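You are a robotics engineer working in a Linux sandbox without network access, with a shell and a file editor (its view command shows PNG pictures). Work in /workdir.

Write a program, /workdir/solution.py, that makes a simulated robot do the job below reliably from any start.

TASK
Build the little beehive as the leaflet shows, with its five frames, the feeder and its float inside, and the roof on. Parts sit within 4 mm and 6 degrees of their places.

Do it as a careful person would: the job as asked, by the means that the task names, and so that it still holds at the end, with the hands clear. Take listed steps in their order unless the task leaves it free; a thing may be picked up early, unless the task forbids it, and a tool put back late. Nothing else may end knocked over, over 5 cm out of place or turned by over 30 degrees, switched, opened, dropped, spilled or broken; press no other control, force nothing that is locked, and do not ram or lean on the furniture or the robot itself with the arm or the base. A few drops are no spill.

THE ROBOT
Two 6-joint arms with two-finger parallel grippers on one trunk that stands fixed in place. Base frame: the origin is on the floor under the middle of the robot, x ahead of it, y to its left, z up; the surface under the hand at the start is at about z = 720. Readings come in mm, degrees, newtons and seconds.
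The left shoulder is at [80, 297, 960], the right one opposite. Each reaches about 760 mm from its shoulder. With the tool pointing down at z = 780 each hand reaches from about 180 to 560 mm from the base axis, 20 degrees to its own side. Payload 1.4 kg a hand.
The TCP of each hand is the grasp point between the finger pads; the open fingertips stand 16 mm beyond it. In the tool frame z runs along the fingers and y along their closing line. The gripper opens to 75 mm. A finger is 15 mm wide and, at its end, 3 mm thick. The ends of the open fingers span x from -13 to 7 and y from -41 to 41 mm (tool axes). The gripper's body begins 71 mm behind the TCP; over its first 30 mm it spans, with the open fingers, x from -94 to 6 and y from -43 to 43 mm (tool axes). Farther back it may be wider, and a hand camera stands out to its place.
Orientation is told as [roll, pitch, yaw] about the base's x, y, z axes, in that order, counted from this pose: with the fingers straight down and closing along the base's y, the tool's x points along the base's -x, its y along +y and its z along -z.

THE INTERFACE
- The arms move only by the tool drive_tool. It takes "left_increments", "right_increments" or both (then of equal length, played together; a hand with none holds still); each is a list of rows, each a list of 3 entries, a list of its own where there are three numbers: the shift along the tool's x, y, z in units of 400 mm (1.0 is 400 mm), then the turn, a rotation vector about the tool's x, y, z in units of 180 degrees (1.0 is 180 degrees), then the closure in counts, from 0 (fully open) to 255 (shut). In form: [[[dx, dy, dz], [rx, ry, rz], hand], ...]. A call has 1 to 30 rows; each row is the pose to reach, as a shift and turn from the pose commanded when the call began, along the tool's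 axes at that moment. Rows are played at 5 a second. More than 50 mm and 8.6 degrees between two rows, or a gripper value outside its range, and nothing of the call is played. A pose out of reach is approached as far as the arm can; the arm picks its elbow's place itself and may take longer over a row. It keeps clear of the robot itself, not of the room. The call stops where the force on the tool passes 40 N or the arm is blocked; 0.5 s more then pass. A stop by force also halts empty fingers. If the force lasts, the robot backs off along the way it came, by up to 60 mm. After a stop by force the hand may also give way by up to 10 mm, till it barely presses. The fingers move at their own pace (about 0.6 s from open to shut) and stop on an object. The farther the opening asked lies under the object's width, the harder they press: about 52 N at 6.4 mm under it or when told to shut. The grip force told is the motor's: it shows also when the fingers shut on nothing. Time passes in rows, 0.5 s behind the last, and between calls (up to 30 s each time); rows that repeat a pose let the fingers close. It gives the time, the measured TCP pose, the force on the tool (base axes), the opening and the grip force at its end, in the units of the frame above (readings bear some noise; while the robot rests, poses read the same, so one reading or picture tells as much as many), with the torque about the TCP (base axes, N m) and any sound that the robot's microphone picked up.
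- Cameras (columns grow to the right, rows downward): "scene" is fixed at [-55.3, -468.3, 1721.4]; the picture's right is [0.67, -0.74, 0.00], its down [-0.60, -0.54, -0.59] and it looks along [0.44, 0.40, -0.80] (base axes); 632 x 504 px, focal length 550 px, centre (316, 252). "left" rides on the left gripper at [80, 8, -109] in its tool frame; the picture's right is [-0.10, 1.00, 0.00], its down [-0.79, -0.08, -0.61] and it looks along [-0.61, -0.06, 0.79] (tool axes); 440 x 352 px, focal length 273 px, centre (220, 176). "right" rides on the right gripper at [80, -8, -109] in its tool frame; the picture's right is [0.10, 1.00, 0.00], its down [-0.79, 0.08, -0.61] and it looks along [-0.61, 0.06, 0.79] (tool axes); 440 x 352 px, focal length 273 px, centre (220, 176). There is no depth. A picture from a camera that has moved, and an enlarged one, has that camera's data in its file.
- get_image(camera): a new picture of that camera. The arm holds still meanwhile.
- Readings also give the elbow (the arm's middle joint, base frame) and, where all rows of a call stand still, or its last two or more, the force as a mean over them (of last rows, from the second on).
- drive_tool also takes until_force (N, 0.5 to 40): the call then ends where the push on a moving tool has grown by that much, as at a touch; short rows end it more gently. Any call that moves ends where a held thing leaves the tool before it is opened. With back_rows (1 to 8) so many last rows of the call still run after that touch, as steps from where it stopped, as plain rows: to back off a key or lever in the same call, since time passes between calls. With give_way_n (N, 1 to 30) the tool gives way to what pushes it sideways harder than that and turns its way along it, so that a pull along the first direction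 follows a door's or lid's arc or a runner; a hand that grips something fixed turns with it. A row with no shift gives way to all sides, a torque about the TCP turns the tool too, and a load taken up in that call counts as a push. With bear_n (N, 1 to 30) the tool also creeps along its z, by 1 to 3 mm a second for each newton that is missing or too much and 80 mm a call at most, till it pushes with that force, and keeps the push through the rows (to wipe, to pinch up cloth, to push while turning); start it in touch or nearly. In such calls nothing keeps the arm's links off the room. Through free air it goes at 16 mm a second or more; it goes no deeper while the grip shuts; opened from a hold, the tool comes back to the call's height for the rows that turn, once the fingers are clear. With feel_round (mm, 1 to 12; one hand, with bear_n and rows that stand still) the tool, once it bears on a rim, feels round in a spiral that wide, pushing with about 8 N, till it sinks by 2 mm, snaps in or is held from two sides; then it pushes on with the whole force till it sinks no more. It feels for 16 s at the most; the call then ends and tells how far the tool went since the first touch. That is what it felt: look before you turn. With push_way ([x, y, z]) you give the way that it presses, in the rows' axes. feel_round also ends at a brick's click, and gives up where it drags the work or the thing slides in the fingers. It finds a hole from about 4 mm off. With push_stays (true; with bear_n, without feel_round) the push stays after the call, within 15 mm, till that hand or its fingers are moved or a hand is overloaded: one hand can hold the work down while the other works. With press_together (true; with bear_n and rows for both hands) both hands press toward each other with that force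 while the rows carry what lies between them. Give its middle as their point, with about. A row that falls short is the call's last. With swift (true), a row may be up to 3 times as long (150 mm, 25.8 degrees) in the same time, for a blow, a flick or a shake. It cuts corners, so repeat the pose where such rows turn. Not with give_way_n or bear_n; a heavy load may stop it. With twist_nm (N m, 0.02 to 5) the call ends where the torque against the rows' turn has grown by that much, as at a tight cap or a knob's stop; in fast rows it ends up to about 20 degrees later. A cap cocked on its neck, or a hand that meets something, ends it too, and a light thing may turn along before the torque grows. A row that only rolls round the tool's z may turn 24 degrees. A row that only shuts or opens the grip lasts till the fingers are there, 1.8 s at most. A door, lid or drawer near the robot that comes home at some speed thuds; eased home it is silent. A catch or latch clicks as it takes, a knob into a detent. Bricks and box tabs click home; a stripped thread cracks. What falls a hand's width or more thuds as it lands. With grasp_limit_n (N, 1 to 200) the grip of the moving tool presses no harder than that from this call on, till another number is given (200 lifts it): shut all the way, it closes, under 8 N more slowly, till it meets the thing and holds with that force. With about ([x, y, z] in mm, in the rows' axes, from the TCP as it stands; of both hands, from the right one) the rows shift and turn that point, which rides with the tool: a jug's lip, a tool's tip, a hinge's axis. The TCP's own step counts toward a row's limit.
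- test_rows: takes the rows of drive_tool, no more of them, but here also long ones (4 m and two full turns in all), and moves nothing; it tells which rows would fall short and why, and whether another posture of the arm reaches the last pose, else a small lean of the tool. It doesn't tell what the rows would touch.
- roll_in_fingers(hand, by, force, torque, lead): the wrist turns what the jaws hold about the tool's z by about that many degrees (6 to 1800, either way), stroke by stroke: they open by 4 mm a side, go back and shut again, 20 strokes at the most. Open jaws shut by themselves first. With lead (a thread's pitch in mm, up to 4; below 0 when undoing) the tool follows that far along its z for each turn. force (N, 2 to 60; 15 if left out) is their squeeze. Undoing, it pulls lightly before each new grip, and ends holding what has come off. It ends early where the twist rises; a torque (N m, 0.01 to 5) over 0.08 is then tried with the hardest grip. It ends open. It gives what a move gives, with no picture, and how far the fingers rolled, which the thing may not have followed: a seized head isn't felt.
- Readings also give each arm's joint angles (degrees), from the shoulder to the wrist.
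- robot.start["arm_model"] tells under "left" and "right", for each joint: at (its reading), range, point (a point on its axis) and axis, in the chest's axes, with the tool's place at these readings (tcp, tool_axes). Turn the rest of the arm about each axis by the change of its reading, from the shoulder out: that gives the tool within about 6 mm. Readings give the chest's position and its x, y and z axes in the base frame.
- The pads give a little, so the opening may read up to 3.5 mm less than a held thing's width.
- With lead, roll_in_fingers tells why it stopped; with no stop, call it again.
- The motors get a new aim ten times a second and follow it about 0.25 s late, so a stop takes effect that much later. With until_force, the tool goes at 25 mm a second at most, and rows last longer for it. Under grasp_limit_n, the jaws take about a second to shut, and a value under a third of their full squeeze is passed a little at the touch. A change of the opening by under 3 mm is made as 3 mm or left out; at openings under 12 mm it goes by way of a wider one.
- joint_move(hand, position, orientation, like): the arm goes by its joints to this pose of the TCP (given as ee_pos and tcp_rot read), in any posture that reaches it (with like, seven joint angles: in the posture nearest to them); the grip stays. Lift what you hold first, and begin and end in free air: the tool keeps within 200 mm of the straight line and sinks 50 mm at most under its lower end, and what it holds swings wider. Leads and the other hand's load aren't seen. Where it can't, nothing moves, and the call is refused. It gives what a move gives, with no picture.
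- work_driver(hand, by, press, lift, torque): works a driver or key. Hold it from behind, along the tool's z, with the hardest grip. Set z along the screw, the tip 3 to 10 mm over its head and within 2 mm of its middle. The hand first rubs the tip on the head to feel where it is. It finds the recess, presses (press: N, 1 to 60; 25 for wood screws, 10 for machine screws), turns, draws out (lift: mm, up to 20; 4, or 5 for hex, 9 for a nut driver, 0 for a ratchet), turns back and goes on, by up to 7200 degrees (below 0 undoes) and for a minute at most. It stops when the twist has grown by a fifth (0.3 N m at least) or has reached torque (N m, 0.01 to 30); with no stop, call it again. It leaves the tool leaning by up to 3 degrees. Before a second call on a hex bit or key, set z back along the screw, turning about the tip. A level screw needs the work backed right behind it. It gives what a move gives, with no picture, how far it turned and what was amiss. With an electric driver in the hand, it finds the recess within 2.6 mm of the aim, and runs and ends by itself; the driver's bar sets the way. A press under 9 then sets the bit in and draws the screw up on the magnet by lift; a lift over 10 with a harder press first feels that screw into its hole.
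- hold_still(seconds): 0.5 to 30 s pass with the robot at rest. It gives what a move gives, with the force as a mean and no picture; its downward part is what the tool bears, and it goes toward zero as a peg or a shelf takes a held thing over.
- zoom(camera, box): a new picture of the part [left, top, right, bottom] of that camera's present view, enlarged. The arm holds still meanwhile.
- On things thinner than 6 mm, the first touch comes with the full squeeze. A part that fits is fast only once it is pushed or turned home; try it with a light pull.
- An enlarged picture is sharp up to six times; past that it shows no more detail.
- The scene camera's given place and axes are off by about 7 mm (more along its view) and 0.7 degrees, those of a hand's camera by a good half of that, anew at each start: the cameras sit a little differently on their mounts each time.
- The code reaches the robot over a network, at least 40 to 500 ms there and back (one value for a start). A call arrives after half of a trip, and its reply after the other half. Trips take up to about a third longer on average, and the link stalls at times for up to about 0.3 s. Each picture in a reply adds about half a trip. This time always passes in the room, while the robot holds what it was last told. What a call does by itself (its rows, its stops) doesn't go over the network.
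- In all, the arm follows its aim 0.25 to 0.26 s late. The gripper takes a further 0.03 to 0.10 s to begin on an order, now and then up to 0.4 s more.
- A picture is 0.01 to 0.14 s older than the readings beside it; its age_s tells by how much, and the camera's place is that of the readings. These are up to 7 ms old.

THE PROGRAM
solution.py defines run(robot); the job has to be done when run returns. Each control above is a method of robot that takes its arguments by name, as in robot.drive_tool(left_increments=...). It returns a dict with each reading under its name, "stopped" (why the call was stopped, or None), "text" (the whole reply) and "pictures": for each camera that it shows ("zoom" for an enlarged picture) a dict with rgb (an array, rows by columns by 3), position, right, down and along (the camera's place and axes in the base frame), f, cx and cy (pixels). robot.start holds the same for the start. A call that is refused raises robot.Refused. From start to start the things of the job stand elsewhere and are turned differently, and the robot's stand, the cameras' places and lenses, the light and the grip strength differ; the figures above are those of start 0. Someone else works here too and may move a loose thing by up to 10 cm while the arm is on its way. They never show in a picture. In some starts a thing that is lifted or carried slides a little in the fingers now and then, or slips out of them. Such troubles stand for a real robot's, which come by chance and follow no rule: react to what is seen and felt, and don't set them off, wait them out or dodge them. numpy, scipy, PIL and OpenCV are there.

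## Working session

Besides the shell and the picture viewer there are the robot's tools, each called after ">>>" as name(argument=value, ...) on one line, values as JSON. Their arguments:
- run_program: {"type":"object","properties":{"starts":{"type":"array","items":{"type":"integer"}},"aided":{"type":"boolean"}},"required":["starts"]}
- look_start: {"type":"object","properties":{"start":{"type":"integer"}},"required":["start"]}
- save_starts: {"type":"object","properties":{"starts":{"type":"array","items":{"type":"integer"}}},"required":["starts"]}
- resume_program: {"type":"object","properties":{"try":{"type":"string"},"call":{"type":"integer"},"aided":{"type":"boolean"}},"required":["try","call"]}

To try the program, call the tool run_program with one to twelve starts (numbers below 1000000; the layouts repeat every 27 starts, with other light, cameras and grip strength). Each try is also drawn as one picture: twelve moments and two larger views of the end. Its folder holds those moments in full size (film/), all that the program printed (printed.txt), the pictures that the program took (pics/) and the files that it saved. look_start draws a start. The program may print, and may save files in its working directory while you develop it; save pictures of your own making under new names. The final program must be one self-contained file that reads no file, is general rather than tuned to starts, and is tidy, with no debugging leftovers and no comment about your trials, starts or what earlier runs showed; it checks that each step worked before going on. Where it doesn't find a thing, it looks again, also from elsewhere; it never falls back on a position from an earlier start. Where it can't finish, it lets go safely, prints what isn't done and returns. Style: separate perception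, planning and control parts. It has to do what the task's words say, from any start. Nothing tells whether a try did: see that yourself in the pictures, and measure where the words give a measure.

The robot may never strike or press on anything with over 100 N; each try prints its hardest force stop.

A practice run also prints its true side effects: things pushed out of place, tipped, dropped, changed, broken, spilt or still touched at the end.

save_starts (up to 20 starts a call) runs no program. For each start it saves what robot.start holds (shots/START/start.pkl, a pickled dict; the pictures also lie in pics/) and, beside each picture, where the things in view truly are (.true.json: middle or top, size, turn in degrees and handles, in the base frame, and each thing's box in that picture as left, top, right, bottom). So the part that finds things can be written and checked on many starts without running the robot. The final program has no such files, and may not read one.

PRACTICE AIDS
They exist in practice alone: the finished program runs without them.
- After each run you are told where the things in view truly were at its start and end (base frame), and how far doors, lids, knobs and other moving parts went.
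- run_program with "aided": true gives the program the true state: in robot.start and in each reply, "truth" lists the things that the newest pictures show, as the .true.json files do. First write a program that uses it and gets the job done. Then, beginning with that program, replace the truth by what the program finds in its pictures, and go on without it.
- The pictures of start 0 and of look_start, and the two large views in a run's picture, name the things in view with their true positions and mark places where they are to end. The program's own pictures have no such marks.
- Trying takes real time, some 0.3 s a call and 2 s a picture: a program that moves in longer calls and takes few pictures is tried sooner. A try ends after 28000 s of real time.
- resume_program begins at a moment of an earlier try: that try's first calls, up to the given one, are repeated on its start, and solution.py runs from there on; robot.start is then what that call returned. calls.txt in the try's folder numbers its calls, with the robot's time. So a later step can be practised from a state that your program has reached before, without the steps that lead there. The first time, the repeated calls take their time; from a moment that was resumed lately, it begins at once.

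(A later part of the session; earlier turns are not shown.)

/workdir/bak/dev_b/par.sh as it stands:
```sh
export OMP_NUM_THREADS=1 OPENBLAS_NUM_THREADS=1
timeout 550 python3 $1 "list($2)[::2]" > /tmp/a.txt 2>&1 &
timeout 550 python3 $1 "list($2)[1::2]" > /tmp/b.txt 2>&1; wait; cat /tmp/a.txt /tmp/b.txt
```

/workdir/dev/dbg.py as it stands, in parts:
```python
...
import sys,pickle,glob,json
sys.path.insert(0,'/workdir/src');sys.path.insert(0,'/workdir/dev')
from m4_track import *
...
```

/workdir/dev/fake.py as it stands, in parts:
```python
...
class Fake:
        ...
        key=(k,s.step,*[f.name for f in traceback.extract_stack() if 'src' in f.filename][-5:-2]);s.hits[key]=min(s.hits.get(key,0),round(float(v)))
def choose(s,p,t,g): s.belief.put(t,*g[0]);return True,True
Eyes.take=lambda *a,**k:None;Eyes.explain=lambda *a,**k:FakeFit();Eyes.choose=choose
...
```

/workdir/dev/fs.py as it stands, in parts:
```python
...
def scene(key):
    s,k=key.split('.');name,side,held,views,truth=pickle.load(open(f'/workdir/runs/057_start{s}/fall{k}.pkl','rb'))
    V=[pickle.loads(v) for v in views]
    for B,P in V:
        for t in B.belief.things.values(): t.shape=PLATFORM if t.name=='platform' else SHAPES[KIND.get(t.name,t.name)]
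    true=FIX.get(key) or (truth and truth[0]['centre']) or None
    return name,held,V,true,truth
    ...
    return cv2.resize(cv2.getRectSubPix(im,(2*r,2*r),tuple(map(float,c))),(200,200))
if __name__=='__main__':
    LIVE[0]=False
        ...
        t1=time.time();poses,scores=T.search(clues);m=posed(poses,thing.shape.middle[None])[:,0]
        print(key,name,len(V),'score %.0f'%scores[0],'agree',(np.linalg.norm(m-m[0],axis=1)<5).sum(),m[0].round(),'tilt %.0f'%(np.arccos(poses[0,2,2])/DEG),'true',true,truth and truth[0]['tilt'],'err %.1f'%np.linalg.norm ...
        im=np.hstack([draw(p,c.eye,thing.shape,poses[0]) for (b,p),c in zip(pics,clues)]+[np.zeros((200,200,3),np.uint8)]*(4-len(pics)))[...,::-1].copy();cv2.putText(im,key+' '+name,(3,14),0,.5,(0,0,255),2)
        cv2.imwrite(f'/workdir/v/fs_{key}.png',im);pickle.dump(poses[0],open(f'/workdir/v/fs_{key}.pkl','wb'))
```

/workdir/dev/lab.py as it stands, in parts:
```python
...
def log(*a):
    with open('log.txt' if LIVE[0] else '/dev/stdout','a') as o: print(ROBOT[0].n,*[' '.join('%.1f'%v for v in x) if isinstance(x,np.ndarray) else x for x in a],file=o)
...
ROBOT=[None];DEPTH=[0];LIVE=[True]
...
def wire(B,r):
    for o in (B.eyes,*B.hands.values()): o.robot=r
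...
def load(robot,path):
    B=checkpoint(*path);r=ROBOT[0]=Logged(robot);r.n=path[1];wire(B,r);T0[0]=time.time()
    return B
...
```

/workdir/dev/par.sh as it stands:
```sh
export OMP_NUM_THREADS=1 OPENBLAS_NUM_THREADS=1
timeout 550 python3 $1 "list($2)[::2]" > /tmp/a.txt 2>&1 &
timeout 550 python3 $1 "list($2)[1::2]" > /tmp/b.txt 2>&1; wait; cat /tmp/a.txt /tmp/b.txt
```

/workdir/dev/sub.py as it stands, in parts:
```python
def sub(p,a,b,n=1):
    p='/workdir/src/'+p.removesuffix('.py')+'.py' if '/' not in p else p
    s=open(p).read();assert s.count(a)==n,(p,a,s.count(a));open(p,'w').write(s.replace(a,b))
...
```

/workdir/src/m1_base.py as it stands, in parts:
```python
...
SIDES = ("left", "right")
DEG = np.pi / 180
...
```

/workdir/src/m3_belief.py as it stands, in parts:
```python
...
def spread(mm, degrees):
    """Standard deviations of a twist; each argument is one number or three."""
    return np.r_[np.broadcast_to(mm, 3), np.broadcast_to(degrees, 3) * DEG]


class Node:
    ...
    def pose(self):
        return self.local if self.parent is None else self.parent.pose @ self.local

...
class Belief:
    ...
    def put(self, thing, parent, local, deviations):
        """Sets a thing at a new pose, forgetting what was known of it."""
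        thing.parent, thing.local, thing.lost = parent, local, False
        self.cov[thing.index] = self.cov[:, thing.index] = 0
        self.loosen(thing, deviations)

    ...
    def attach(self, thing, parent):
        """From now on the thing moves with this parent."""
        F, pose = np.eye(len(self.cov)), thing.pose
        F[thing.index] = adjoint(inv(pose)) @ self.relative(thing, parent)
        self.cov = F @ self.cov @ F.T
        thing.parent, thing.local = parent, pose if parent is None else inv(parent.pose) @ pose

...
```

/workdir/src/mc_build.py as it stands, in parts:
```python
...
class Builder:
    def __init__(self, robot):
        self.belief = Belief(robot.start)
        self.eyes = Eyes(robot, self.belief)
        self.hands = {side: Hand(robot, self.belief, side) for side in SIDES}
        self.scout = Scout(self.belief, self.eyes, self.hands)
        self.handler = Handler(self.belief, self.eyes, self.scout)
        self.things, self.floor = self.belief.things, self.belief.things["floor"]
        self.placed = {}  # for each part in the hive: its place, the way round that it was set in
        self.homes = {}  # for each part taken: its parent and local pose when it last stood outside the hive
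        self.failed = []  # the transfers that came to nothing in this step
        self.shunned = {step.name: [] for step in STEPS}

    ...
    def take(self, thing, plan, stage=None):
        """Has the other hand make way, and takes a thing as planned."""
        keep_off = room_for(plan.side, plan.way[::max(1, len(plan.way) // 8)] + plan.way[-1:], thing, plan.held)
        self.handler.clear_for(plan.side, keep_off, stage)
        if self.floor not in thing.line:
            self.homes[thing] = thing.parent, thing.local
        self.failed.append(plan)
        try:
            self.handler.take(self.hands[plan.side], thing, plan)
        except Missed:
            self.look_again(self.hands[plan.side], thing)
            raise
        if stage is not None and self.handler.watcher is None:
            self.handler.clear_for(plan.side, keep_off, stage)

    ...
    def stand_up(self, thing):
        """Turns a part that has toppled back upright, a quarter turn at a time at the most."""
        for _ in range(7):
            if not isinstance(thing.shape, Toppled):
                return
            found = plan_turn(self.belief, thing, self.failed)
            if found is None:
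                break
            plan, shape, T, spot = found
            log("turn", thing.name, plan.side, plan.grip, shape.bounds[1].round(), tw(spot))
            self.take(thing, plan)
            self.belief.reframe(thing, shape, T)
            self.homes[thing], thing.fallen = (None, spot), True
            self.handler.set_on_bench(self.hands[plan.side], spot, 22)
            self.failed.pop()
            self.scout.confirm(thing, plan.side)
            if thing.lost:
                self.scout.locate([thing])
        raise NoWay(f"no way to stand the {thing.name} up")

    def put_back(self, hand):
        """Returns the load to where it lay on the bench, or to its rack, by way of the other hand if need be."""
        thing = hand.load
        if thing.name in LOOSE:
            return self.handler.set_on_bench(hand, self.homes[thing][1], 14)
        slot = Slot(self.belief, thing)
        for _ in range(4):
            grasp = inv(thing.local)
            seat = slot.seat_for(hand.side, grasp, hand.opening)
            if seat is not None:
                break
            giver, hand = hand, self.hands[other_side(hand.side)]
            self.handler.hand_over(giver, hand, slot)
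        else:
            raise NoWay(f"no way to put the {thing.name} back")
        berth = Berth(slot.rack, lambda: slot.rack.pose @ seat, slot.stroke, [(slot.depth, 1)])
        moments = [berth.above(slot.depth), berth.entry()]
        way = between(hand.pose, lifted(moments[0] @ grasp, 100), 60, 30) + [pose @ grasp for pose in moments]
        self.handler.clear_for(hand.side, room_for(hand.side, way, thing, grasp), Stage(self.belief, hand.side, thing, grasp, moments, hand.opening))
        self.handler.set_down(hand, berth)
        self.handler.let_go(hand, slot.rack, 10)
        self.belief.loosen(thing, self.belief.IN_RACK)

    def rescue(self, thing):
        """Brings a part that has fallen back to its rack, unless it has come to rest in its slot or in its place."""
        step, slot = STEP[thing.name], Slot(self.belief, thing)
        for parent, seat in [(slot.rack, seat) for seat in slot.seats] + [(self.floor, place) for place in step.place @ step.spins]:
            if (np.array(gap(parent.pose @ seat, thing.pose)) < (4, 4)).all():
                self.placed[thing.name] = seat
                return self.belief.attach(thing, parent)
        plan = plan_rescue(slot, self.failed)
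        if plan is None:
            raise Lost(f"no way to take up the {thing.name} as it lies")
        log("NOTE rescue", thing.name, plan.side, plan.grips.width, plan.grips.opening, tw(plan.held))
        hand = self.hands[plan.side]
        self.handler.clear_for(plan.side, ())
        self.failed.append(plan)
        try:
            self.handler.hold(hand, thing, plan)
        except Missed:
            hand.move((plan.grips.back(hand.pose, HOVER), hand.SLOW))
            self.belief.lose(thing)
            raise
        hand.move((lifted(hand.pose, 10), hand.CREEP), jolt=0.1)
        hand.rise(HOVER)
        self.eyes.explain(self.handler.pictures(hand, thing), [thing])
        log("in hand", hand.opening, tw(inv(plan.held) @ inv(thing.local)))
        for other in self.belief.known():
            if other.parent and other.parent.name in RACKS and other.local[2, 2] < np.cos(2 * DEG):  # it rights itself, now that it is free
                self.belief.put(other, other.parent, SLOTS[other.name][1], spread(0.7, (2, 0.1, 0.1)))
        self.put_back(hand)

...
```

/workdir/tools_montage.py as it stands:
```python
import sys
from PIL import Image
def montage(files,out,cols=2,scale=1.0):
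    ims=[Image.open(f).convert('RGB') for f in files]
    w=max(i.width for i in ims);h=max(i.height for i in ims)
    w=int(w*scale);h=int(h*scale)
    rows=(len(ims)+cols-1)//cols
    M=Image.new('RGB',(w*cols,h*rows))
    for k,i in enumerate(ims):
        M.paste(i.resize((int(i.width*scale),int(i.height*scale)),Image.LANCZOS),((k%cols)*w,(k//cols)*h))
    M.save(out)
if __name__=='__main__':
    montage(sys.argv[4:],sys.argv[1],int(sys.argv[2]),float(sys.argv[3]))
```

```bash
cd /workdir; cat src/m5_search.py; sed -n 1,247p src/m3_belief.py | grep -v '^$' | sed -n 1,260p
```

```text
from m4_track import *

# ======================================================================================
# Perception 3: taking pictures, and searching them for things whose place isn't known
# ======================================================================================


def table_colour(picture):
    """The colour of the commonest light pixels that are a little warmer than the robot's grey."""
    pixels = picture.pixels(4).reshape(-1, 2)
    greys = picture.colours(pixels)[picture.cast(picture.robot + TRUNK[:1], pixels)[1] >= 0, :2]
    hue = np.median(np.r_[greys, [(0.04, -0.05)]], axis=0) + (0.03, -0.07)
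    colours = colour_features(cv2.GaussianBlur(picture.rgb, (0, 0), 1.5)).reshape(-1, 3)
    colours = colours[colours[:, 2] > np.percentile(colours[:, 2], 35)]
    for radius in (0.1, 0.06, 0.04):
        distance = np.linalg.norm(colours[:, :2] - hue, axis=1)
        near = colours[distance <= max(radius, np.percentile(distance, 2))]
        hue = np.median(near[:, :2], axis=0)
    return np.median(near, axis=0)


def within_work(spots):
    return (spots[..., 0] > 140) & (spots[..., 0] < 720) & (np.abs(spots[..., 1]) < 950)


class Search:
    """Looks for a group of shapes on the table by comparing drawings of it with a picture's colours."""

    def __init__(self, picture, group, known):
        self.picture, self.group = picture, group
        corners = np.concatenate([moved(T, shape.corners) for shape, T in group])
        self.corners = np.array(list(itertools.product(*zip(corners.min(0), corners.max(0)))))
        self.middle, self.length = self.corners.mean(0), np.ptp(corners, axis=0).max()
        axis = picture.rays(picture.size[None] / 2)[0]
        self.scale = picture.focal * max(-axis[2], 0.5) / (picture.camera.pose[2, 3] - TABLE)
        self.spacing = int(np.clip(self.length * self.scale / 45, 1, 8))
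        small = picture.shrunk(self.spacing)
        colours = colour_features(cv2.GaussianBlur(small.rgb, (0, 0), 0.5)) - picture.table_colour
        coarse = max(1, 4 // self.spacing)
        pixels = small.pixels(coarse)
        covered = small.cast(known, pixels.reshape(-1, 2))[1].reshape(pixels.shape[:2]) >= 0
        covered = cv2.resize(covered.astype(np.uint8), tuple(small.size), interpolation=cv2.INTER_NEAREST)
        self.free = 1 - cv2.dilate(covered, np.ones((3, 3))).astype(np.float32)
        table = likeness(colours, MATERIAL["table"])
        self.foreign = (1 - table) * self.free
        materials = {m for shape, _ in group for m in shape.material} - {MATERIAL["white"]}  # white is too like the table
        self.evidence = {m: (2 * likeness(colours, m) - 1 - table) * self.free for m in materials}
        self.alike = np.maximum(np.max(list(self.evidence.values()), axis=0), 0)
        self.small = small

    def _spot(self, uv):
        """The place at the group's middle height that shows at these pixels."""
        origin, rays = self.small.camera.pose[:3, 3], self.small.rays(uv)
        return origin + rays * ((TABLE + self.middle[2] - origin[2]) / np.minimum(rays[:, 2:], -0.05))

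    def seeds(self, material, count):
        """Places with much of this material around them."""
        width = self.length * self.scale / self.spacing
        heat = cv2.GaussianBlur(np.maximum(self.evidence[material], 0), (0, 0), width / 7).ravel()
        spots = self._spot(self.small.pixels(1).reshape(-1, 2))
        heat = heat * within_work(spots)
        for _ in range(count):
            if heat.max() < 0.06:
                return
            spot = spots[heat.argmax()]
            heat = heat * (np.linalg.norm(spots - spot, axis=1) > max(0.45 * self.length, 25))
            yield spot

    def _pose(self, spot, yaw):
        return on_table(*spot[:2], yaw) @ shift(-self.middle[0], -self.middle[1], 0)

    def compare(self, spot, yaw, leeway):
        """Score, best place within leeway (a share of the length), and the share of the group in view."""
        T = self._pose(spot, yaw)
        outline = self.small.project(moved(T, self.corners))[0]
        low, high = np.floor(outline.min(0)).astype(int) - 6, np.ceil(outline.max(0)).astype(int) + 6
        if (high - low).max() > 200:
            return -np.inf, spot, 0.0
        pixels = self.small.pixels(1, low, high)
        _, owner, material, _ = self.small.cast([(shape, T @ local) for shape, local in self.group], pixels.reshape(-1, 2))
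        inside, material = (owner >= 0).reshape(pixels.shape[:2]), material.reshape(pixels.shape[:2])
        around = (cv2.dilate(inside.astype(np.uint8), np.ones((5, 5))) > 0) & ~inside
        reach = max(1, int(leeway * (high - low).max()))
        window = self.small.pixels(1, low - reach, high + reach).astype(np.float32) - 0.5

        def total(image, mask):
            return cv2.matchTemplate(cv2.remap(image, window, None, cv2.INTER_NEAREST), mask.astype(np.float32), cv2.TM_CCORR)

        score = sum(total(image, inside & (material == m)) for m, image in self.evidence.items()) - 0.7 * total(self.alike, around)
        if self.length < 100:
            farther = cv2.dilate(inside.astype(np.uint8), np.ones((11, 11))) > (inside | around)
            score -= total(self.foreign, farther) * inside.sum() / max(farther.sum(), 1)
        row, column = np.unravel_index(score.argmax(), score.shape)
        found = self._spot(self.small.project(spot)[0][None] + [column - reach, row - reach])[0]
        telling = inside & (material != MATERIAL["white"])
        area = max(telling.sum(), 1)
        return score.max() / area, found, total(self.free, telling)[row, column] / area

    def best_near(self, spot, yaws):
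        """Score, share in view and pose of the best fit near this place, for each good yaw."""
        results = sorted(((*self.compare(spot, yaw, 0.3), yaw) for yaw in yaws), key=lambda r: -r[0])
        for _, spot, _, yaw in results[:3]:
            for turn_by in (5, 2.5) if len(yaws) > 1 else (0, 0):
                score, spot, share, yaw = max(((*self.compare(spot, a, 0.08), a) for a in {yaw - turn_by, yaw, yaw + turn_by}), key=lambda r: r[0])
            yield score, share, self._pose(spot, yaw)


# For the search: a thing's telling material and the yaws that look different. A thing is sought
# only when those of the stages before it are found, since it could be mistaken for a part of them.
LOOKS = {
    "wall rack": ("blue", [0]), "frame rack": ("pine", [0]), "floor": ("wood", range(0, 360, 15)),
    "roof": ("felt", range(0, 180, 15)), "runner rack": ("wood", [0]), "crown board": ("pine", range(0, 180, 15)),
    "entrance block": ("red", range(0, 180, 15)), "float": ("pine", range(0, 180, 10)), "cork": ("cork", [0]),
}
STAGES = (("wall rack", "frame rack", "floor"), ("roof", "runner rack", "crown board"), SMALL)


def surrounds(thing, margin):
    """Points that enclose a thing with a margin."""
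    return np.concatenate([thing.corners + margin * np.array(way) for way in ((1, 1, 0), (-1, -1, 0), (1, -1, -1), (-1, 1, 0))])


class Eyes:
    # How far a thing may have gone unnoticed and still be followed: on the table, and in the fingers.
    NUDGE, SLIP = spread((7, 7, 0), (0, 0, 4)), spread((6, 0.2, 6), (0.3, 7, 0.3))
    LEVEL = spread((0, 0, 0.1), (0.03, 0.03, 0))
    ALONG_AXES = [shift(*far * way) for far in (-84, -62, -40, -20, 20, 40, 62, 84) for way in np.eye(2)]

    def __init__(self, robot, belief):
        self.robot, self.belief = robot, belief
        self.lenses = robot.start["pictures"]
        self.table_colours = dict.fromkeys(self.lenses, 0.0)
        for name, lens in self.lenses.items():
            self.table_colours[name] = table_colour(self.picture_from(name, lens))

    def picture_from(self, name, data):
        lens = data["f"], (data["cx"], data["cy"])
        return Picture(self.belief.cameras[name], data["rgb"], *lens, self.table_colours[name], self.belief.robot_shapes())

    def take(self, name, around=None):
        """A picture, enlarged as far as these points still show in it."""
        whole = self.picture_from(name, self.lenses[name])
        if around is not None:
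            uv = np.clip(whole.project(around)[0], 0, whole.size)
            share = max(((np.ptp(uv, axis=0) + 12) / whole.size).max(), 1 / 5)
            if share < 0.85:
                low = np.clip((uv.min(0) + uv.max(0) - whole.size * share) / 2, 0, whole.size * (1 - share))
                box = [float(edge) for edge in (*low, *(low + whole.size * share))]
                return self.picture_from(name, self.robot.zoom(camera=name, box=box)["pictures"]["zoom"])
        return self.picture_from(name, self.robot.get_image(camera=name)["pictures"][name])

    def _fit(self, pictures):
        """Fits the pictures; things that don't show where they are believed to be get no say."""
        before = self.belief.snapshot()
        fit = Fit(self.belief, pictures)
        doubtful = fit.found.sum(0) < 0.3 * fit.count.sum(0)
        if fit.count[:, doubtful].sum() <= 12:
            return fit
        self.belief.restore(before)
        return Fit(self.belief, pictures, list(itertools.compress(fit.things, doubtful)))

    def loosen(self, thing, share):
        """Allows for a share of a nudge or, if the thing is held, of a slip."""
        if isinstance(thing.parent, ArmModel):
            self.belief.loosen(thing, share * self.SLIP, inv(thing.local) @ shift(0, 0, 8))
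        elif thing.parent is None:
            self.belief.loosen(thing, share * self.NUDGE)

    def _fit_moved(self, pictures, thing, before, local):
        """Fits the pictures anew with a thing at about this pose; gives the fit and the belief before and after it."""
        self.belief.restore(before)
        thing.local = local
        self.loosen(thing, 1.0)
        loosened = self.belief.snapshot()
        return self._fit(pictures), loosened, self.belief.snapshot()

    def explain(self, pictures, shaky=()):
        """Corrects the belief by pictures; a shaky thing is taken to have moved if that explains them clearly better.

        A thing on the bench that has gone far along one of its axes still matches by some edges, so it is tried along them too.
        """
        before = self.belief.snapshot()
        sight = self._fit(pictures)
        for thing, (poor, offsets) in itertools.product(shaky, ((0.72, [np.eye(4)]), (0.66, self.ALONG_AXES))):
            family, local, after = self.belief.family(thing), thing.local, self.belief.snapshot()
            share, count = sight.seen(family)
            if count < 10 or share >= poor or (len(offsets) > 1 and not (thing.parent is None and share > 0.3)):
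                continue
            trials = [self._fit_moved(pictures, thing, before, local @ offset) for offset in offsets]
            other, loosened, fitted = max(trials, key=lambda trial: trial[0].evidence(family))
            if other.shows(family) and other.seen(family)[0] > share + 0.12 + 3 / count and other.seen(family)[1] > 0.6 * count:
                log("moved", thing.name, len(offsets), "%.2f/%d ->" % (share, count), "%.2f/%d" % other.seen(family))
                sight, before, after = other, loosened, fitted
            self.belief.restore(after)
        return sight

    def settle_front(self, picture, thing):
        """Turns a nearly symmetric thing round if the picture suits that better."""
        before, results = self.belief.snapshot(), []
        for _ in range(2):
            trial = self.belief.snapshot()
            results.append(self._fit([picture]).evidence([thing]))
            self.belief.restore(trial)
            self.belief.reframe(thing, thing.shape, turn("z", 180))
        self.belief.restore(before)
        log("front", np.array(results))
        if results[1] > results[0] + 5:
            self.belief.reframe(thing, thing.shape, turn("z", 180))

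    def choose(self, pictures, thing, guesses, least=0.42):
        """Sets a thing at the guess (parent, local pose, deviations) that the pictures bear out best, the first if in doubt.

        Tells whether it shows there, by this share of its edges at least, and whether it is clearly at none of the later guesses.
        """
        before, results = self.belief.snapshot(), []
        for k, guess in enumerate(guesses):
            self.belief.restore(before)
            self.belief.put(thing, *guess)
            fit = self._fit(pictures)
            share, count = fit.seen([thing])
            singles = [fit.seen([thing], single) for single in range(len(pictures))]
            share = min([share] + [part + 0.25 for part, samples in singles if samples >= 30])  # no picture may flatly deny it
            results.append(((share - 0.4) * count * (0.85 if k else 1) - 2 * (k > 0), share, count, self.belief.snapshot()))
        log("choose", thing.name, *["%.2f/%d" % r[1:3] for r in results])
        _, share, count, best = max(results, key=lambda result: result[0])
        self.belief.restore(best)
        return share > least and count >= 10, all(share < 0.42 and count >= 10 for _, share, count, _ in results[1:])

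    def measure_platform(self):
        """Only the fixed camera sees the edge of the robot's platform clearly enough."""
        platform = self.belief.things["platform"]
        platform.shape = PLATFORM_EDGE
        self.look("scene")
        platform.shape = PLATFORM

    def look(self, name, shaky=()):
        return self.explain([self.take(name)], shaky)

    def _try_pose(self, picture, thing, pose):
        """Sets a thing on the table, on the line of sight to this pose, and fits the picture."""
        self.belief.put(thing, None, pose, spread((40, 40, 0), (0, 0, 0.1 if thing.name in RACKS else 4)) + self.LEVEL)
        frame = shift(*thing.shape.middle)
        frame[:3, :3] = pose[:3, :3].T @ picture.camera.pose[:3, :3]
        self.belief.observe(thing, picture.camera, inv(picture.camera.pose) @ pose, spread((4, 4, np.inf), np.inf), frame)
        return Fit(self.belief, [picture])

    def _guesses(self, picture, thing, shape):
        """The best few poses, with their scores, at which a picture shows the colours of a thing that has this shape."""
        material, yaws = LOOKS[thing.name]
        group = [(shape if member is thing else member.shape, inv(thing.pose) @ member.pose) for member in self.belief.family(thing)]
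        search = Search(picture, group, [(other.shape, other.pose) for other in self.belief.known()] + self.belief.robot_shapes())
        guesses = [guess for spot in search.seeds(MATERIAL[material], 4)
                   for guess in search.best_near(spot, range(0, 360, 15) if isinstance(shape, Toppled) else yaws)]
        guesses = [(score, shape, pose) for score, share, pose in guesses if share > 0.6 and score > 0.25 * share and within_work(pose[:3, 3])]
        return sorted(guesses, key=lambda guess: -guess[0])[:4]

    def find(self, picture, thing):
        """Searches a picture for a lost thing; puts it where it shows, if its edges bear that out."""
        family = self.belief.family(thing)
        shapes = [shape for name, shape in SHAPES.items() if name.startswith(thing.name)] if thing.fallen else [thing.shape]
        guesses = [guess for shape in shapes for guess in self._guesses(picture, thing, shape)]
        if len(family) > 1 and thing.name not in RACKS:
            guesses.append((0.3, thing.shape, thing.pose))  # the hive may only have been hidden
        before = best = self.belief.snapshot()
        best_rating = 0
        for score, shape, pose in guesses:
            self.belief.restore(before)
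            thing.shape = shape
            support, count = self._try_pose(picture, thing, pose).seen(family)
            log("rest", thing.name, shape.bounds[1].round(), "%.2f %.2f/%d" % (score, support, count), tw(thing.local)) if thing.fallen else None
            if support > 0.55 and count >= 8 and support + score > best_rating:
                best, best_rating = self.belief.snapshot(), support + score
        self.belief.restore(best)
        return not thing.lost
from m2_shapes import *
# ======================================================================================
# Perception 1: the belief. One Kalman filter holds the poses of all things and cameras and
# the errors of both arms, so that every picture improves all of them.
# ======================================================================================
def spread(mm, degrees):
    """Standard deviations of a twist; each argument is one number or three."""
    return np.r_[np.broadcast_to(mm, 3), np.broadcast_to(degrees, 3) * DEG]
class Node:
    """A pose that is counted from a parent: another node, an arm's tool, or the base frame (None)."""
    def __init__(self, name, shape, parent, local, index):
        self.name, self.shape, self.parent, self.local, self.index = name, shape, parent, local, index
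        self.lost = self.fallen = False
    @property
    def pose(self):
        return self.local if self.parent is None else self.parent.pose @ self.local
    @property
    def middle(self):
        return moved(self.pose, self.shape.middle)
    @property
    def corners(self):
        return moved(self.pose, self.shape.corners)
    @property
    def line(self):
        """This node and the nodes that it rides on."""
        return [self] + (self.parent.line if isinstance(self.parent, Node) else [])
    def jacobian(self, size):
        J = np.zeros((6, size)) if self.parent is None else self.parent.jacobian(size)
        J[:, self.index] += adjoint(self.pose)
        return J
class ArmModel:
    """Where an arm truly is, given its reading: offsets, sag and backlash of its joints."""
    # Rows: fixed offset, sag under the hand's weight, backlash, and a rest that changes as the arm moves.
    EXPECTED = np.array([[0] * 6, [0, 0.4, 0, 1.5, 2.0, 1.0], [0, 0, 0, 0.1, 0.1, 0.05], [0] * 6])
    SPREAD = np.array([[2.0] * 6, [0, 0.8, 0.8, 1.2, 1.5, 1.5], [0, 0.05, 0.05, 0.08, 0.08, 0.08], [0.11] + [0.08] * 5])
    PAN_PLAY = 0.16
    HAND_MASS_AT = (-40, 0, -110)
    USUAL_LEVERS = np.array([0, 1.3, 1.1, 0.25, 0, 0])
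    def __init__(self, belief, side, reading, mount):
        self.side, self.name = side, side
        self.base = belief.add_node(side + " base", None, None, shift(*SHOULDER[side]), spread(5, 1.0))
        self.errors, self.index = self.EXPECTED.copy(), belief.add_states(self.SPREAD.ravel())
        self.mount = mount
        self.camera = belief.add_node(side + " camera", None, self, mount, spread(3, 0.4))
        self.reading, self.opening = reading, 75.0
        self.refresh()
    def refresh(self):
        angles = joint_angles(self.side, self.reading)
        self.levers = self._levers(angles)
        self.links = link_poses(self.base.pose, angles + (self.levers * self.errors).sum(0))
        self.pose = self.links[-1]
    def _levers(self, angles):
        """How much each kind of error counts in each joint in this posture."""
        links = link_poses(np.eye(4), angles)
        mass = moved(links[-1], self.HAND_MASS_AT)
        torque = np.array([(mass - T[:3, 3])[:2] @ T[1::-1, "xyz".index(axis)].dot(np.diag([1, -1])) for T, (_, axis) in zip(links, JOINTS)])
        return np.array([np.ones(6), torque / 300, np.tanh(torque / 3), np.ones(6)])
    def _true_angles(self, tools):
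        return joint_angles(self.side, shift(*SHOULDER[self.side]) @ inv(self.base.pose) @ np.asarray(tools))
    def command_for(self, tool):
        """The reading at which the tool truly stands at this pose."""
        angles = true = self._true_angles(tool)
        for _ in range(2):
            angles = true - (self._levers(angles) * self.errors).sum(0)
        return tool_at(self.side, angles)
    def slack(self, tools):
        """How many degrees the tightest joint has left at one true tool pose or many."""
        true = self._true_angles(tools)
        return np.minimum(slack(true - self.errors[0] - self.USUAL_LEVERS * self.errors[1]), slack(true) + 3)
    def jacobian(self, size):
        J = self.base.jacobian(size)
        axes = np.array([adjoint(T)[:, 3 + "xyz".index(axis)] for T, (_, axis) in zip(self.links, JOINTS)]).T
        J[:, self.index] += np.tile(axes, 4) * self.levers.ravel() * DEG
        return J
    def shapes(self):
        return hand_shapes(self.pose, self.opening) + [(shape, self.links[k]) for k, shape in LINKS.items()]
def camera_pose(picture):
    T = shift(*picture["position"])
    u, _, v = np.linalg.svd(np.array([picture["right"], picture["down"], picture["along"]]).T)
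    T[:3, :3] = u @ v
    return T
def tool_reading(reply, side):
    return pose_from_reading(reply[side + "_ee_pos"], reply[side + "_tcp_rot"])
class Belief:
    IN_RACK = spread((0.7, 0.3, 0.2), (0.3, 0.05, 0.1))
    def __init__(self, start):
        self.cov = np.zeros((0, 0))
        self.nodes, self.things, self.arms = [], {}, {}
        pictures = start["pictures"]
        self.cameras = {"scene": self.add_node("scene camera", None, None, camera_pose(pictures["scene"]), spread(6, 0.6))}
        for side in SIDES:
            reading = tool_reading(start, side)
            self.arms[side] = ArmModel(self, side, reading, inv(reading) @ camera_pose(pictures[side]))
            self.cameras[side] = self.arms[side].camera
        self._pin([self.cameras["scene"]] + [arm.base for arm in self.arms.values()])
        self.things["platform"] = self.add_node("platform", PLATFORM, None, np.eye(4), spread((5, 0, 0), 0))
        for name in (*RACKS, *LOOSE):
            root = self.things[name] = self.add_node(name, SHAPES[name], None, np.eye(4), np.zeros(6))
            root.lost = True
            for part, kind, _ in RACKS.get(name, ()):
                self.things[part] = self.add_node(part, SHAPES[kind], root, SLOTS[part][1], self.IN_RACK)
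    def _pin(self, nodes):
        """Pictures tell only how things stand to each other, so these nodes' mean place on the floor is taken as given."""
        D = sum((adjoint(shift(*-node.pose[:3, 3])) @ node.jacobian(len(self.cov)))[:2] for node in nodes)
        self.cov -= self.cov @ D.T @ np.linalg.solve(D @ self.cov @ D.T, D @ self.cov)
    def add_states(self, deviations):
        old = len(self.cov)
        self.cov = np.pad(self.cov, (0, len(deviations)))
        self.cov[old:, old:] = np.diag(np.square(deviations))
        return slice(old, len(self.cov))
    def add_node(self, name, shape, parent, local, deviations):
        self.nodes.append(Node(name, shape, parent, local, self.add_states(deviations)))
        return self.nodes[-1]
    def known(self):
        return [thing for thing in self.things.values() if not any(node.lost for node in thing.line)]
    def family(self, thing):
        """The thing and all that rides on it."""
        return [other for other in self.things.values() if thing in other.line]
    def put(self, thing, parent, local, deviations):
        """Sets a thing at a new pose, forgetting what was known of it."""
        thing.parent, thing.local, thing.lost = parent, local, False
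        self.cov[thing.index] = self.cov[:, thing.index] = 0
        self.loosen(thing, deviations)
    def lose(self, thing, fallen=False):
        """The thing's place is no longer known, nor, if it has fallen, which way up it lies."""
        thing.lost, thing.fallen = True, thing.fallen or fallen
    def reframe(self, thing, shape, T):
        """From now on the thing is counted as this shape, which stands so in its present axes."""
        F = np.eye(len(self.cov))
        F[thing.index, thing.index] = adjoint(inv(T))
        self.cov, thing.shape, thing.local = F @ self.cov @ F.T, shape, thing.local @ T
    def loosen(self, node, deviations, frame=np.eye(4)):
        """The node may have moved by this much along and about a frame that is given in its own axes."""
        A = adjoint(frame)
        self.cov[node.index, node.index] += A @ np.diag(np.square(deviations)) @ A.T
    def loosen_alike(self, things, deviation):
        """These things may all have made the same shift, of about this vector (base frame) either way."""
        change = np.zeros(len(self.cov))
        for thing in things:
            change[thing.index][:3] = deviation @ thing.pose[:3, :3]
        self.cov += np.outer(change, change)
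    def attach(self, thing, parent):
        """From now on the thing moves with this parent."""
        F, pose = np.eye(len(self.cov)), thing.pose
        F[thing.index] = adjoint(inv(pose)) @ self.relative(thing, parent)
        self.cov = F @ self.cov @ F.T
        thing.parent, thing.local = parent, pose if parent is None else inv(parent.pose) @ pose
    def correct(self, change):
        for node in self.nodes:
            node.local = node.local @ step(change[node.index])
        for arm in self.arms.values():
            arm.errors = arm.errors + change[arm.index].reshape(4, 6)
            arm.refresh()
    def snapshot(self):
        return (self.cov.copy(), [(node.shape, node.parent, node.local, node.lost) for node in self.nodes],
                [arm.errors.copy() for arm in self.arms.values()])
    def restore(self, snapshot):
        self.cov = snapshot[0].copy()
        for node, state in zip(self.nodes, snapshot[1]):
            node.shape, node.parent, node.local, node.lost = state
        for arm, errors in zip(self.arms.values(), snapshot[2]):
            arm.errors = errors.copy()
            arm.refresh()
    def arm_moved(self, side, readings, opening, slow, jolt):
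        """Follows an arm through these readings; jolt (degrees) is what a contact or a load may add."""
        arm = self.arms[side]
        travel = np.diff(joint_angles(side, np.array([arm.reading, *readings])), axis=0)
        keep = np.exp(-np.abs(travel).sum(0) / 15 - 0.03 * (0.5 + np.abs(travel).sum()))
        play = arm.errors[3, 0]
        for pan in travel[:, 0]:
            play = np.clip(play - pan, -arm.PAN_PLAY, arm.PAN_PLAY)
        keep[0] = 0.8 * np.exp(-np.abs(travel[:, 0]).sum() / 0.4)
        arm.errors[3] *= keep
        arm.errors[3, 0] = 0.8 * play if slow else 0.0
        rest = slice(arm.index.stop - 6, arm.index.stop)
        self.cov[rest] *= keep[:, None]
        self.cov[:, rest] *= keep
        self.cov[rest, rest] += np.diag(arm.SPREAD[3] ** 2 * (1 - keep ** 2) + jolt ** 2)
        arm.reading, arm.opening = readings[-1], opening
        arm.refresh()
    def relative(self, thing, other):
        """How the thing's pose as seen from the other node (a twist in the base frame) changes with the states."""
        return thing.jacobian(len(self.cov)) - (0 if other is None else other.jacobian(len(self.cov)))
    def observe(self, thing, other, expected, deviations, frame=np.eye(4)):
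        """The thing is known to stand so, counted from the other node; an infinite deviation says nothing."""
        known = np.isfinite(deviations)
        A = adjoint(inv(frame))[known]
        D = A @ adjoint(inv(thing.pose)) @ self.relative(thing, other)
        gain = self.cov @ D.T @ np.linalg.inv(D @ self.cov @ D.T + np.diag(deviations[known] ** 2))
        self.correct(gain @ A @ twist_of(inv(thing.pose) @ other.pose @ expected))
        self.cov -= gain @ D @ self.cov
        self.cov = (self.cov + self.cov.T) / 2
    def doubt(self, thing, other):
        """Largest standard deviation (mm) of the thing's corners as seen from the other node."""
        D = adjoint(inv(thing.pose)) @ self.relative(thing, other)
        A = np.array([adjoint(shift(*-corner))[:3] for corner in thing.shape.corners]) @ D
        return float(np.sqrt(np.einsum("cin,nm,cim->ci", A, self.cov, A, optimize=True).max()))
    def robot_shapes(self):
        return TRUNK[1:] + [part for arm in self.arms.values() for part in arm.shapes()]
```

```bash
cd /workdir; cat > /tmp/e1.py <<'EOF'
import sys;sys.path.insert(0,'/workdir/dev')
from sub import *
f='/workdir/src/mc_build.py'
sub(f,"self.homes = {}  # for each part taken: its parent and local pose when it last stood outside the hive","self.homes = {}  # for each part taken from the bench: where it stood")
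sub(f,"""        if self.floor not in thing.line:
            self.homes[thing] = thing.parent, thing.local
""","""        if thing.parent is None:
            self.homes[thing] = thing.pose
""")
sub(f,"self.homes[thing], thing.fallen = (None, spot), True","self.homes[thing], thing.fallen = spot, True")
sub(f,"self.homes[thing][1], 14)","self.homes[thing], 14)")
sub(f,"""                self.placed[thing.name] = seat
                return self.belief.attach(thing, parent)
""","""                if parent is self.floor:
                    self.placed[thing.name] = seat
                return self.belief.attach(thing, parent)
""")
sub('/workdir/dev/fake.py',"def choose(s,p,t,g):","def choose(s,p,t,g,least=0):")
EOF
python3 /tmp/e1.py; cat dev/sub.py; cat dev/build.py; python3 dev/build.py /tmp/s.py; cat src/m2_shapes.py | sed -n 95,231p
```

```text
def sub(p,a,b,n=1):
    p='/workdir/src/'+p.removesuffix('.py')+'.py' if '/' not in p else p
    s=open(p).read();assert s.count(a)==n,(p,a,s.count(a));open(p,'w').write(s.replace(a,b))
def cut(p,a,b,new):
    "replace from marker a up to marker b (None: end)"
    p='/workdir/src/'+p.removesuffix('.py')+'.py' if '/' not in p else p
    s=open(p).read();i=s.index(a);j=len(s) if b is None else s.index(b,i);open(p,'w').write(s[:i]+new+s[j:])
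"build.py [out]: joins the modules into one self-contained file"
import glob,re,sys,ast
out=sys.argv[1] if sys.argv[1:] else '/workdir/solution.py';parts=[]
for f in sorted(glob.glob('/workdir/src/m*.py')):
    L=[l for l in open(f).read().split('\n') if not re.match(r'from m\w+ import \*|\s+log\(',l)]
    parts.append('\n'.join(L).strip('\n'))
s='\n\n\n'.join(parts)+'\n';open(out,'w').write(s);tree=ast.parse(s)
defs={n.name for n in ast.walk(tree) if isinstance(n,(ast.FunctionDef,ast.ClassDef))}|{t.id for n in tree.body if isinstance(n,ast.Assign) for a in n.targets for t in ast.walk(a) if isinstance(t,ast.Name)}
print(s.count('\n'),'lines; unused:',[d for d in defs if len(re.findall(r'\b%s\b'%d,s))<2 and not d.startswith('__') and d!='run'],'; long:',sum(len(l)>150 for l in s.split('\n')), '; log/tw:',re.findall(r'[^.\w](?:log|tw)\(',s))
3178 lines; unused: [] ; long: 1 ; log/tw: []


def block(half_x, half_y, z, material):
    return [((-half_x, half_x), (-half_y, half_y), z, material)]


def mirrored(boxes, axes):
    for axis in axes:
        k = "xy".index(axis)
        boxes = boxes + [b[:k] + ((-b[k][0], -b[k][1]),) + b[k + 1:] for b in boxes]
    return boxes


def ring(radius, z, sides=24):
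    rim = moved_ring(radius, z, sides)
    return list(zip(rim, np.roll(rim, 1, axis=0)))


def moved_ring(radius, z, sides):
    return turn("z", np.arange(sides) * 360 / sides)[:, :3] @ [radius, 0, z, 1]


def disc(radius, z, material):
    return [b for a in np.arange(9, 90, 12) * DEG for b in block(radius * np.cos(a), radius * np.sin(a), z, material)]


FLOOR_TOP, POST_TOP, WALL_HEIGHT = 14.7, 129.7, 115.0
END_WALL_X, LONG_WALL_Y, SLOT_Y = 106.3, 76.3, 12.05
LEDGE_TOP, SLOT_BOTTOM, NOTCH_BOTTOM, LUG_BOTTOM = 87.9, 78.2, 20.0, 85.5


def floor_boxes():
    z = (FLOOR_TOP, POST_TOP)
    post = [((101.3, 117), (71.3, 87), z, "wood"), ((95.4, 101.3), (81.7, 87), z, "wood"),
            ((111.7, 117), (65.4, 71.3), z, "wood"), ((95.4, 100.7), (65.4, 70.7), z, "wood")]
    holder = [((40.6, 47.9), (-101, -83.5), (FLOOR_TOP, 30.3), "wood"),
              ((34.3, 40.6), (-101, -95.9), (FLOOR_TOP, 30.3), "wood")]
    landing = [((-70, 70), (-125.2, -87), (0, FLOOR_TOP), "wood")]
    return block(117, 87, (0, FLOOR_TOP), "wood") + landing + mirrored(post, "xy") + mirrored(holder, "x")


def long_wall_boxes(material):
    z = (67.9, LEDGE_TOP)
    ledge = [((-92.5, 92.5), (-9.9, -5), z, "pine"), ((-92.5, 92.5), (-18, -14.2), z, "pine"),
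             ((-90.7, 90.7), (-14.2, -9.9), (z[0], SLOT_BOTTOM), "pine")]
    return block(99, 5, (0, WALL_HEIGHT), material) + ledge + mirrored([((90.7, 92.5), (-14.2, -9.9), z, "pine")], "x")


def runner_boxes():
    teeth = [((max(-90, x - 7.2), min(90, x + 7.2)), (-1.9, 1.9), (NOTCH_BOTTOM, 30), "steel") for x in range(-90, 91, 30)]
    return block(90, 1.9, (0, NOTCH_BOTTOM), "steel") + teeth


SHAPES = {
    "floor": Shape(floor_boxes()),
    "end wall": Shape(block(69, 5, (0, WALL_HEIGHT), "white")),
    "back wall": Shape(long_wall_boxes("white")),
    "front wall": Shape(long_wall_boxes("blue")),
    "entrance block": Shape(block(40, 6, (8.6, 30), "red") + mirrored([((10.2, 40), (-6, 6), (0, 8.6), "red")], "x")),
    "runner": Shape(runner_boxes()),
    "frame": Shape(block(69, 7, (LUG_BOTTOM, 93), "pine") + block(49, 1.5, (6, LUG_BOTTOM), "comb") + block(49, 7, (-0.5, 6), "pine")
                   + mirrored([((49, 55), (-10, 10), (-0.5, 84.6), "pine")], "x")),
    "feeder": Shape(block(52, 8, (0, 4), "green") + mirrored([((-54.3, 54.3), (8, 11), (0, 92.8), "green")], "y")
                    + mirrored([((52, 54.3), (-8, 8), (0, 92.8), "green"), ((54.3, 69), (-7, 7), (LUG_BOTTOM, 92.8), "green")], "x")),
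    "float": Shape(block(48, 6, (0, 12), "pine")),
    "crown board": Shape(block(116, 86, (5.2, 11.2), "pine") + mirrored([((43.2, 56.8), (-60, 60), (11.2, 28), "wood")], "x")),
    "cork": Shape(disc(17, (11, 24), "cork") + disc(12, (0, 11), "cork"), ring(16.8, 23.9) + ring(16.8, 11.3) + ring(11.5, 0.4)),
    "roof": Shape(block(127, 97, (0, 48.5), "felt") + block(90, 9, (48.5, 68), "wood")),
    "wall rack": Shape([((-113, 113), (-13.7, 141.3), (0, 35.5), "wood")]),
    "runner rack": Shape([((-104, 104), (-10.5, 44), (0, 17.5), "wood")]),
    "frame rack": Shape([((-69, 69), (-220.4, 18.7), (0, 17.3), "wood")]),
}

# The other ways in which a small part may lie after a fall.
SHAPES["cork leaning"] = Toppled(SHAPES["cork"], 60)
SHAPES["cork on its side"] = Toppled(SHAPES["cork"], 90)
SHAPES["cork upside down"] = Toppled(SHAPES["cork on its side"], 90)
SHAPES["entrance block on end"] = Toppled(SHAPES["entrance block"], 90)
SHAPES["entrance block upside down"] = Toppled(SHAPES["entrance block on end"], 90)
SHAPES["entrance block on its side"] = Toppled(SHAPES["entrance block on end"], 90, 90)

# How far a part strays in its seat (standard deviations: mm along, and degrees about, its axes).
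PLAY = {
    "end wall": ((1.2, 0.3, 0.1), (0.25, 0.1, 0.2)), "back wall": ((1.2, 0.3, 0.1), (0.25, 0.1, 0.2)),
    "front wall": ((1.2, 0.3, 0.1), (0.25, 0.1, 0.2)), "entrance block": ((0.5, 0.9, 0.1), (0.5, 0.1, 0.8)),
    "runner": ((0.4, 0.3, 0.15), (1.0, 0.1, 0.1)), "frame": ((1.4, 0.6, 0.2), (0.4, 0.1, 0.5)),
    "feeder": ((1.4, 0.6, 0.2), (0.4, 0.1, 0.5)), "float": ((2.5, 1.2, 1), (0.5, 0.5, 1)),
    "crown board": ((1, 1, 0.2), (0.1, 0.1, 0.5)), "cork": ((0.7, 0.7, 0.5), (0.5, 0.5, 0.5)), "roof": ((2, 2, 0.5), (0.2, 0.2, 1)),
}

# What stands in each rack: name, kind and the place of its slot.
RACKS = {
    "wall rack": [("back wall", "back wall", 0), ("front wall", "front wall", 53.1),
                  ("end wall 1", "end wall", 90.3), ("end wall 2", "end wall", 127.4)],
    "runner rack": [("runner 1", "runner", 0), ("runner 2", "runner", 33)],
    "frame rack": [(f"frame {k + 1}", "frame", -40.05 * k) for k in range(5)] + [("feeder", "feeder", -200.25)],
}
RACK_SEAT = 8.0
SLOTS = {name: (rack, shift(0, y, RACK_SEAT)) for rack, slots in RACKS.items() for name, _, y in slots}
# Counted from the runner rack: the bench's front edge, its ends, and the space that is left to the leaflet and the props.
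BENCH_FRONT, BENCH_ENDS = -250.0, (-925.0, 565.0)
BACKDROP = Shape([((125 + 0.45 * z, 600), (-560, 60), (z, z + 50), "table") for z in range(0, 300, 50)]
                 + [((230, 600), (-900, -560), (0, 300), "table")], [])
SMALL = ("entrance block", "float", "cork")
LOOSE = ("floor", "roof", "crown board") + SMALL
KIND = {name: kind for slots in RACKS.values() for name, kind, _ in slots} | {name: name for name in LOOSE}


def finger_thickness(height):
    return 3.2 + 0.21 * height if height < 28 else min(30.0, 9.1 + 0.5 * (height - 28))


def finger_shape(sign):
    """A finger in tool axes, counted from its pad: a stack of boxes, with its straight edges as lines."""
    heights = (0, 2, 4, 7, 10, 14, 18, 23, 28, 35, 43, 52, 61, 75, 87)
    boxes = [((-6.5 - 0.95 * (a + b) / 2 if b <= 61 else -94, 6.5), (0, sign * finger_thickness((a + b) / 2)),
              (16 - b, 16 - a), "robot") for a, b in zip(heights, heights[1:])]
    return Shape(boxes, [])


FINGERS = {sign: finger_shape(sign) for sign in (-1, 1)}
PALM = Shape([((-94, 9), (-44, 44), (-105, -62), "robot"), ((-80, -8), (-36, 36), (-200, -105), "robot"),
              ((-150, -80), (-36, 36), (-200, -130), "robot"), ((-14, 72), (-10, 10), (-136, -116), "robot"),
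              ((68, 102), (-24, 24), (-138, -103), "robot")], [])
LINKS = {1: Shape([((-40, 40), (-45, 45), (-45, UPPER_ARM + 40), "robot")], []),
         2: Shape([((-100, 35), (-45, 45), (-40, 60), "robot"), ((-92, -28), (-36, 36), (60, FOREARM + 35), "robot")], []),
         3: Shape([((-45, 45), (-45, 45), (-35, WRIST + 35), "robot")], [])}
PLATFORM_FRONT = 163.0
PLATFORM_BOX = [((-80, PLATFORM_FRONT), (-428, 428), (796, 859), "paint")]
PLATFORM = Shape(PLATFORM_BOX, [])
PLATFORM_EDGE = Shape(PLATFORM_BOX, [((PLATFORM_FRONT, -400, 858.9), (PLATFORM_FRONT, 400, 858.9))])
POSTS = Shape([((-72, -18), (-27, 27), (860, 1500), "robot")] + mirrored([((10, 110), (250, 350), (860, 1000), "robot")], "y"), [])
TRUNK = [(PLATFORM, np.eye(4)), (POSTS, np.eye(4))]


def hand_shapes(tool, opening):
    return [(PALM, tool)] + [(FINGERS[sign], tool @ shift(0, sign * opening / 2, 0)) for sign in (-1, 1)]
```

```bash
cd /workdir/dev; cat > resc.py <<'EOF'
"resc.py keys: rescue of the recorded falls on the kinematic robot"
from fake import *
from fs import scene
LIVE[0]=False
def one(key,verbose):
    name,held,V,true,truth=scene(key)
    if not V: return
    B=V[-1][0];b=B.belief;thing=B.things[name];r=ROBOT[0]=Fake(pickle.load(open('/workdir/shots/0/start.pkl','rb')));r.B=B;r.plan_w=0;r.step=name;wire(B,r)
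    for k in SIDES: r.cmd[k]=B.hands[k].command=b.arms[k].reading;r.open[k]=b.arms[k].opening;B.hands[k].force=np.zeros(3)
    b.put(thing,None,pickle.load(open(f'/workdir/v/fs_{key}.pkl','rb')),spread(1,1));out=[];t0=time.time();B.failed=[]
    tilt=np.arccos(thing.pose[2,2])/DEG;m=thing.middle
    def lg(*a):
        if verbose: log(*a)
        if a[0].startswith('NOTE') or a[0]=='PRINT': out.append('['+' '.join(str(x.round().astype(int)) if isinstance(x,np.ndarray) else str(x) for x in a).replace('NOTE ','')+']')
    builtins.log=lg;mc_build.print=mb_handle.print=lambda *a:lg('PRINT',*a);ok='ok'
    try: B.rescue(thing)
    except Trouble as e: ok='FAIL '+repr(e)
    print(key,name,m.round(),'tilt %.0f'%tilt,ok,'%.0fs'%(time.time()-t0),r.n,*out,r.hits or '',flush=True)
    return B
KEYS=sorted(f[-9:-4] for f in glob.glob('/workdir/v/fs_*.pkl'))
if __name__=='__main__':
    for key in eval(sys.argv[1]): one(key,'v' in sys.argv)
EOF
bash ../par.sh resc.py KEYS 2>&1 | cut -c1-420 || bash par.sh resc.py KEYS
```

```text
bash: ../par.sh: No such file or directory
```

```bash
cd /workdir/dev; bash par.sh resc.py KEYS 2>&1 | cut -c1-420
```

```text
300.0 runner 1 [425. 294. 722.] tilt 91 FAIL Lost('no way to take up the runner 1 as it lies') 0s 0 
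300.2 feeder [ 389. -255.  745.] tilt 72 FAIL NoWay('no clear way for the right hand') 7s 1 [rescue feeder right 22 32 [-55   0  91   0 135   0]] 
301.2 frame 1 [456. -39. 775.] tilt 27 ok 1s 14 [rescue frame 1 right 14 32 [-31   0  98   0 165   0]] 
302.1 back wall [344. 187. 765.] tilt 63 ok 3s 15 [rescue back wall left 10 28 [ 72   0 115   0 150   0]] 
303.1 front wall [441. 353. 745.] tilt 118 FAIL Lost('no way to take up the front wall as it lies') 0s 0 
304.0 runner 1 [464. 117. 722.] tilt 90 FAIL Lost('no way to take up the runner 1 as it lies') 0s 0 
304.2 frame 1 [ 502. -185.  775.] tilt 27 ok 1s 14 [rescue frame 1 right 14 32 [-31   0  98   0 165   0]] 
305.2 frame 3 [ 405. -195.  784.] tilt 2 ok 1s 14 [rescue frame 3 right 14 32 [ 31   0  98 178   0 -23]] 
306.1 end wall 2 [479. 617. 733.] tilt 94 FAIL Lost('no way to take up the end wall 2 as it lies') 0s 0 
307.1 back wall [443. 211. 749.] tilt 116 FAIL Lost('no way to take up the back wall as it lies') 0s 0 
308.0 runner 1 [446. 237. 722.] tilt 90 FAIL Lost('no way to take up the runner 1 as it lies') 0s 0 
308.2 frame 3 [ 506. -169.  775.] tilt 26 ok 1s 14 [rescue frame 3 right 14 32 [-31   0  98   0 165   0]] 
309.2 feeder [ 458. -297.  759.] tilt 57 FAIL NoWay('no way to pass the feeder on') 1s 16 [rescue feeder left 7.3 25.3 [ -75    8   89  -42  101 -101]] [hand over left [ 446   37 1029   67  -36  -12] [ 44   0  96   0 180   0]] 
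300.1 end wall 1 [424. 478. 814.] tilt 0 ok 1s 16 [rescue end wall 1 left 10 28 [-15   0 112 166   0 -69]] 
301.1 end wall 2 [383. 587. 750.] tilt 105 FAIL Lost('no way to take up the end wall 2 as it lies') 0s 0 
302.0 runner 1 [314. 127. 749.] tilt 0 FAIL Lost('no way to take up the runner 1 as it lies') 4s 0 
302.2 frame 3 [ 435. -277.  797.] tilt 50 FAIL NoWay('no way to put the frame 3 back') 2s 40 [rescue frame 3 right 20 38 [-56   0  56   0 135   0]] [hand over right [ 455    0 1010  -39  -39   84] [ 65   0  94 166   0 -69]] [hand over left [ 455    0 1010  -39  -39   84] [-65   0  94   0 135   0]] [hand over right [451 -18 940 -45 -26  56] [  62    0   97    0 -150    0]] [hand over left [451 -18 940 -45 -26  56] [-6
303.2 feeder [ 327. -215.  743.] tilt 76 ok 2s 22 [rescue feeder right 7.3 25.3 [-64  13  89  90   0   0]] [hand over right [ 336 -144 1000  -11   38  127] [ 55   0  91 166   0 -69]] 
304.1 end wall 2 [453. 392. 771.] tilt 140 FAIL Lost('no way to take up the end wall 2 as it lies') 0s 0 
305.1 end wall 1 [395. 370. 814.] tilt 0 ok 1s 16 [rescue end wall 1 left 10 28 [ -8   0 115   0 150   0]] 
306.0 runner 1 [466. 293. 733.] tilt 65 FAIL Lost('no way to take up the runner 1 as it lies') 1s 0 
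306.2 feeder [ 495. -211.  779.] tilt 25 ok 1s 14 [rescue feeder right 22 40 [ -4   0  95   0 165   0]] 
307.2 frame 1 [515. -80. 783.] tilt 26 ok 2s 14 [rescue frame 1 right 14 32 [-62   0  97   0 150   0]] 
308.1 front wall [456. 373. 813.] tilt 6 ok 1s 16 [rescue front wall left 10 28 [-48   0 115   0 150   0]] 
309.1 end wall 2 [375. 528. 814.] tilt 0 ok 1s 16 [rescue end wall 2 left 10 28 [-11   0 112   0 135   0]] 
```

```bash
cd /workdir; python3 tools_montage.py v/a.png 2 1 v/fs_{300.0,304.0,308.0,306.0,302.0,300.2,309.2,302.2,303.1,307.1,306.1,301.1,304.1}.png
```

```text
(no output)
```

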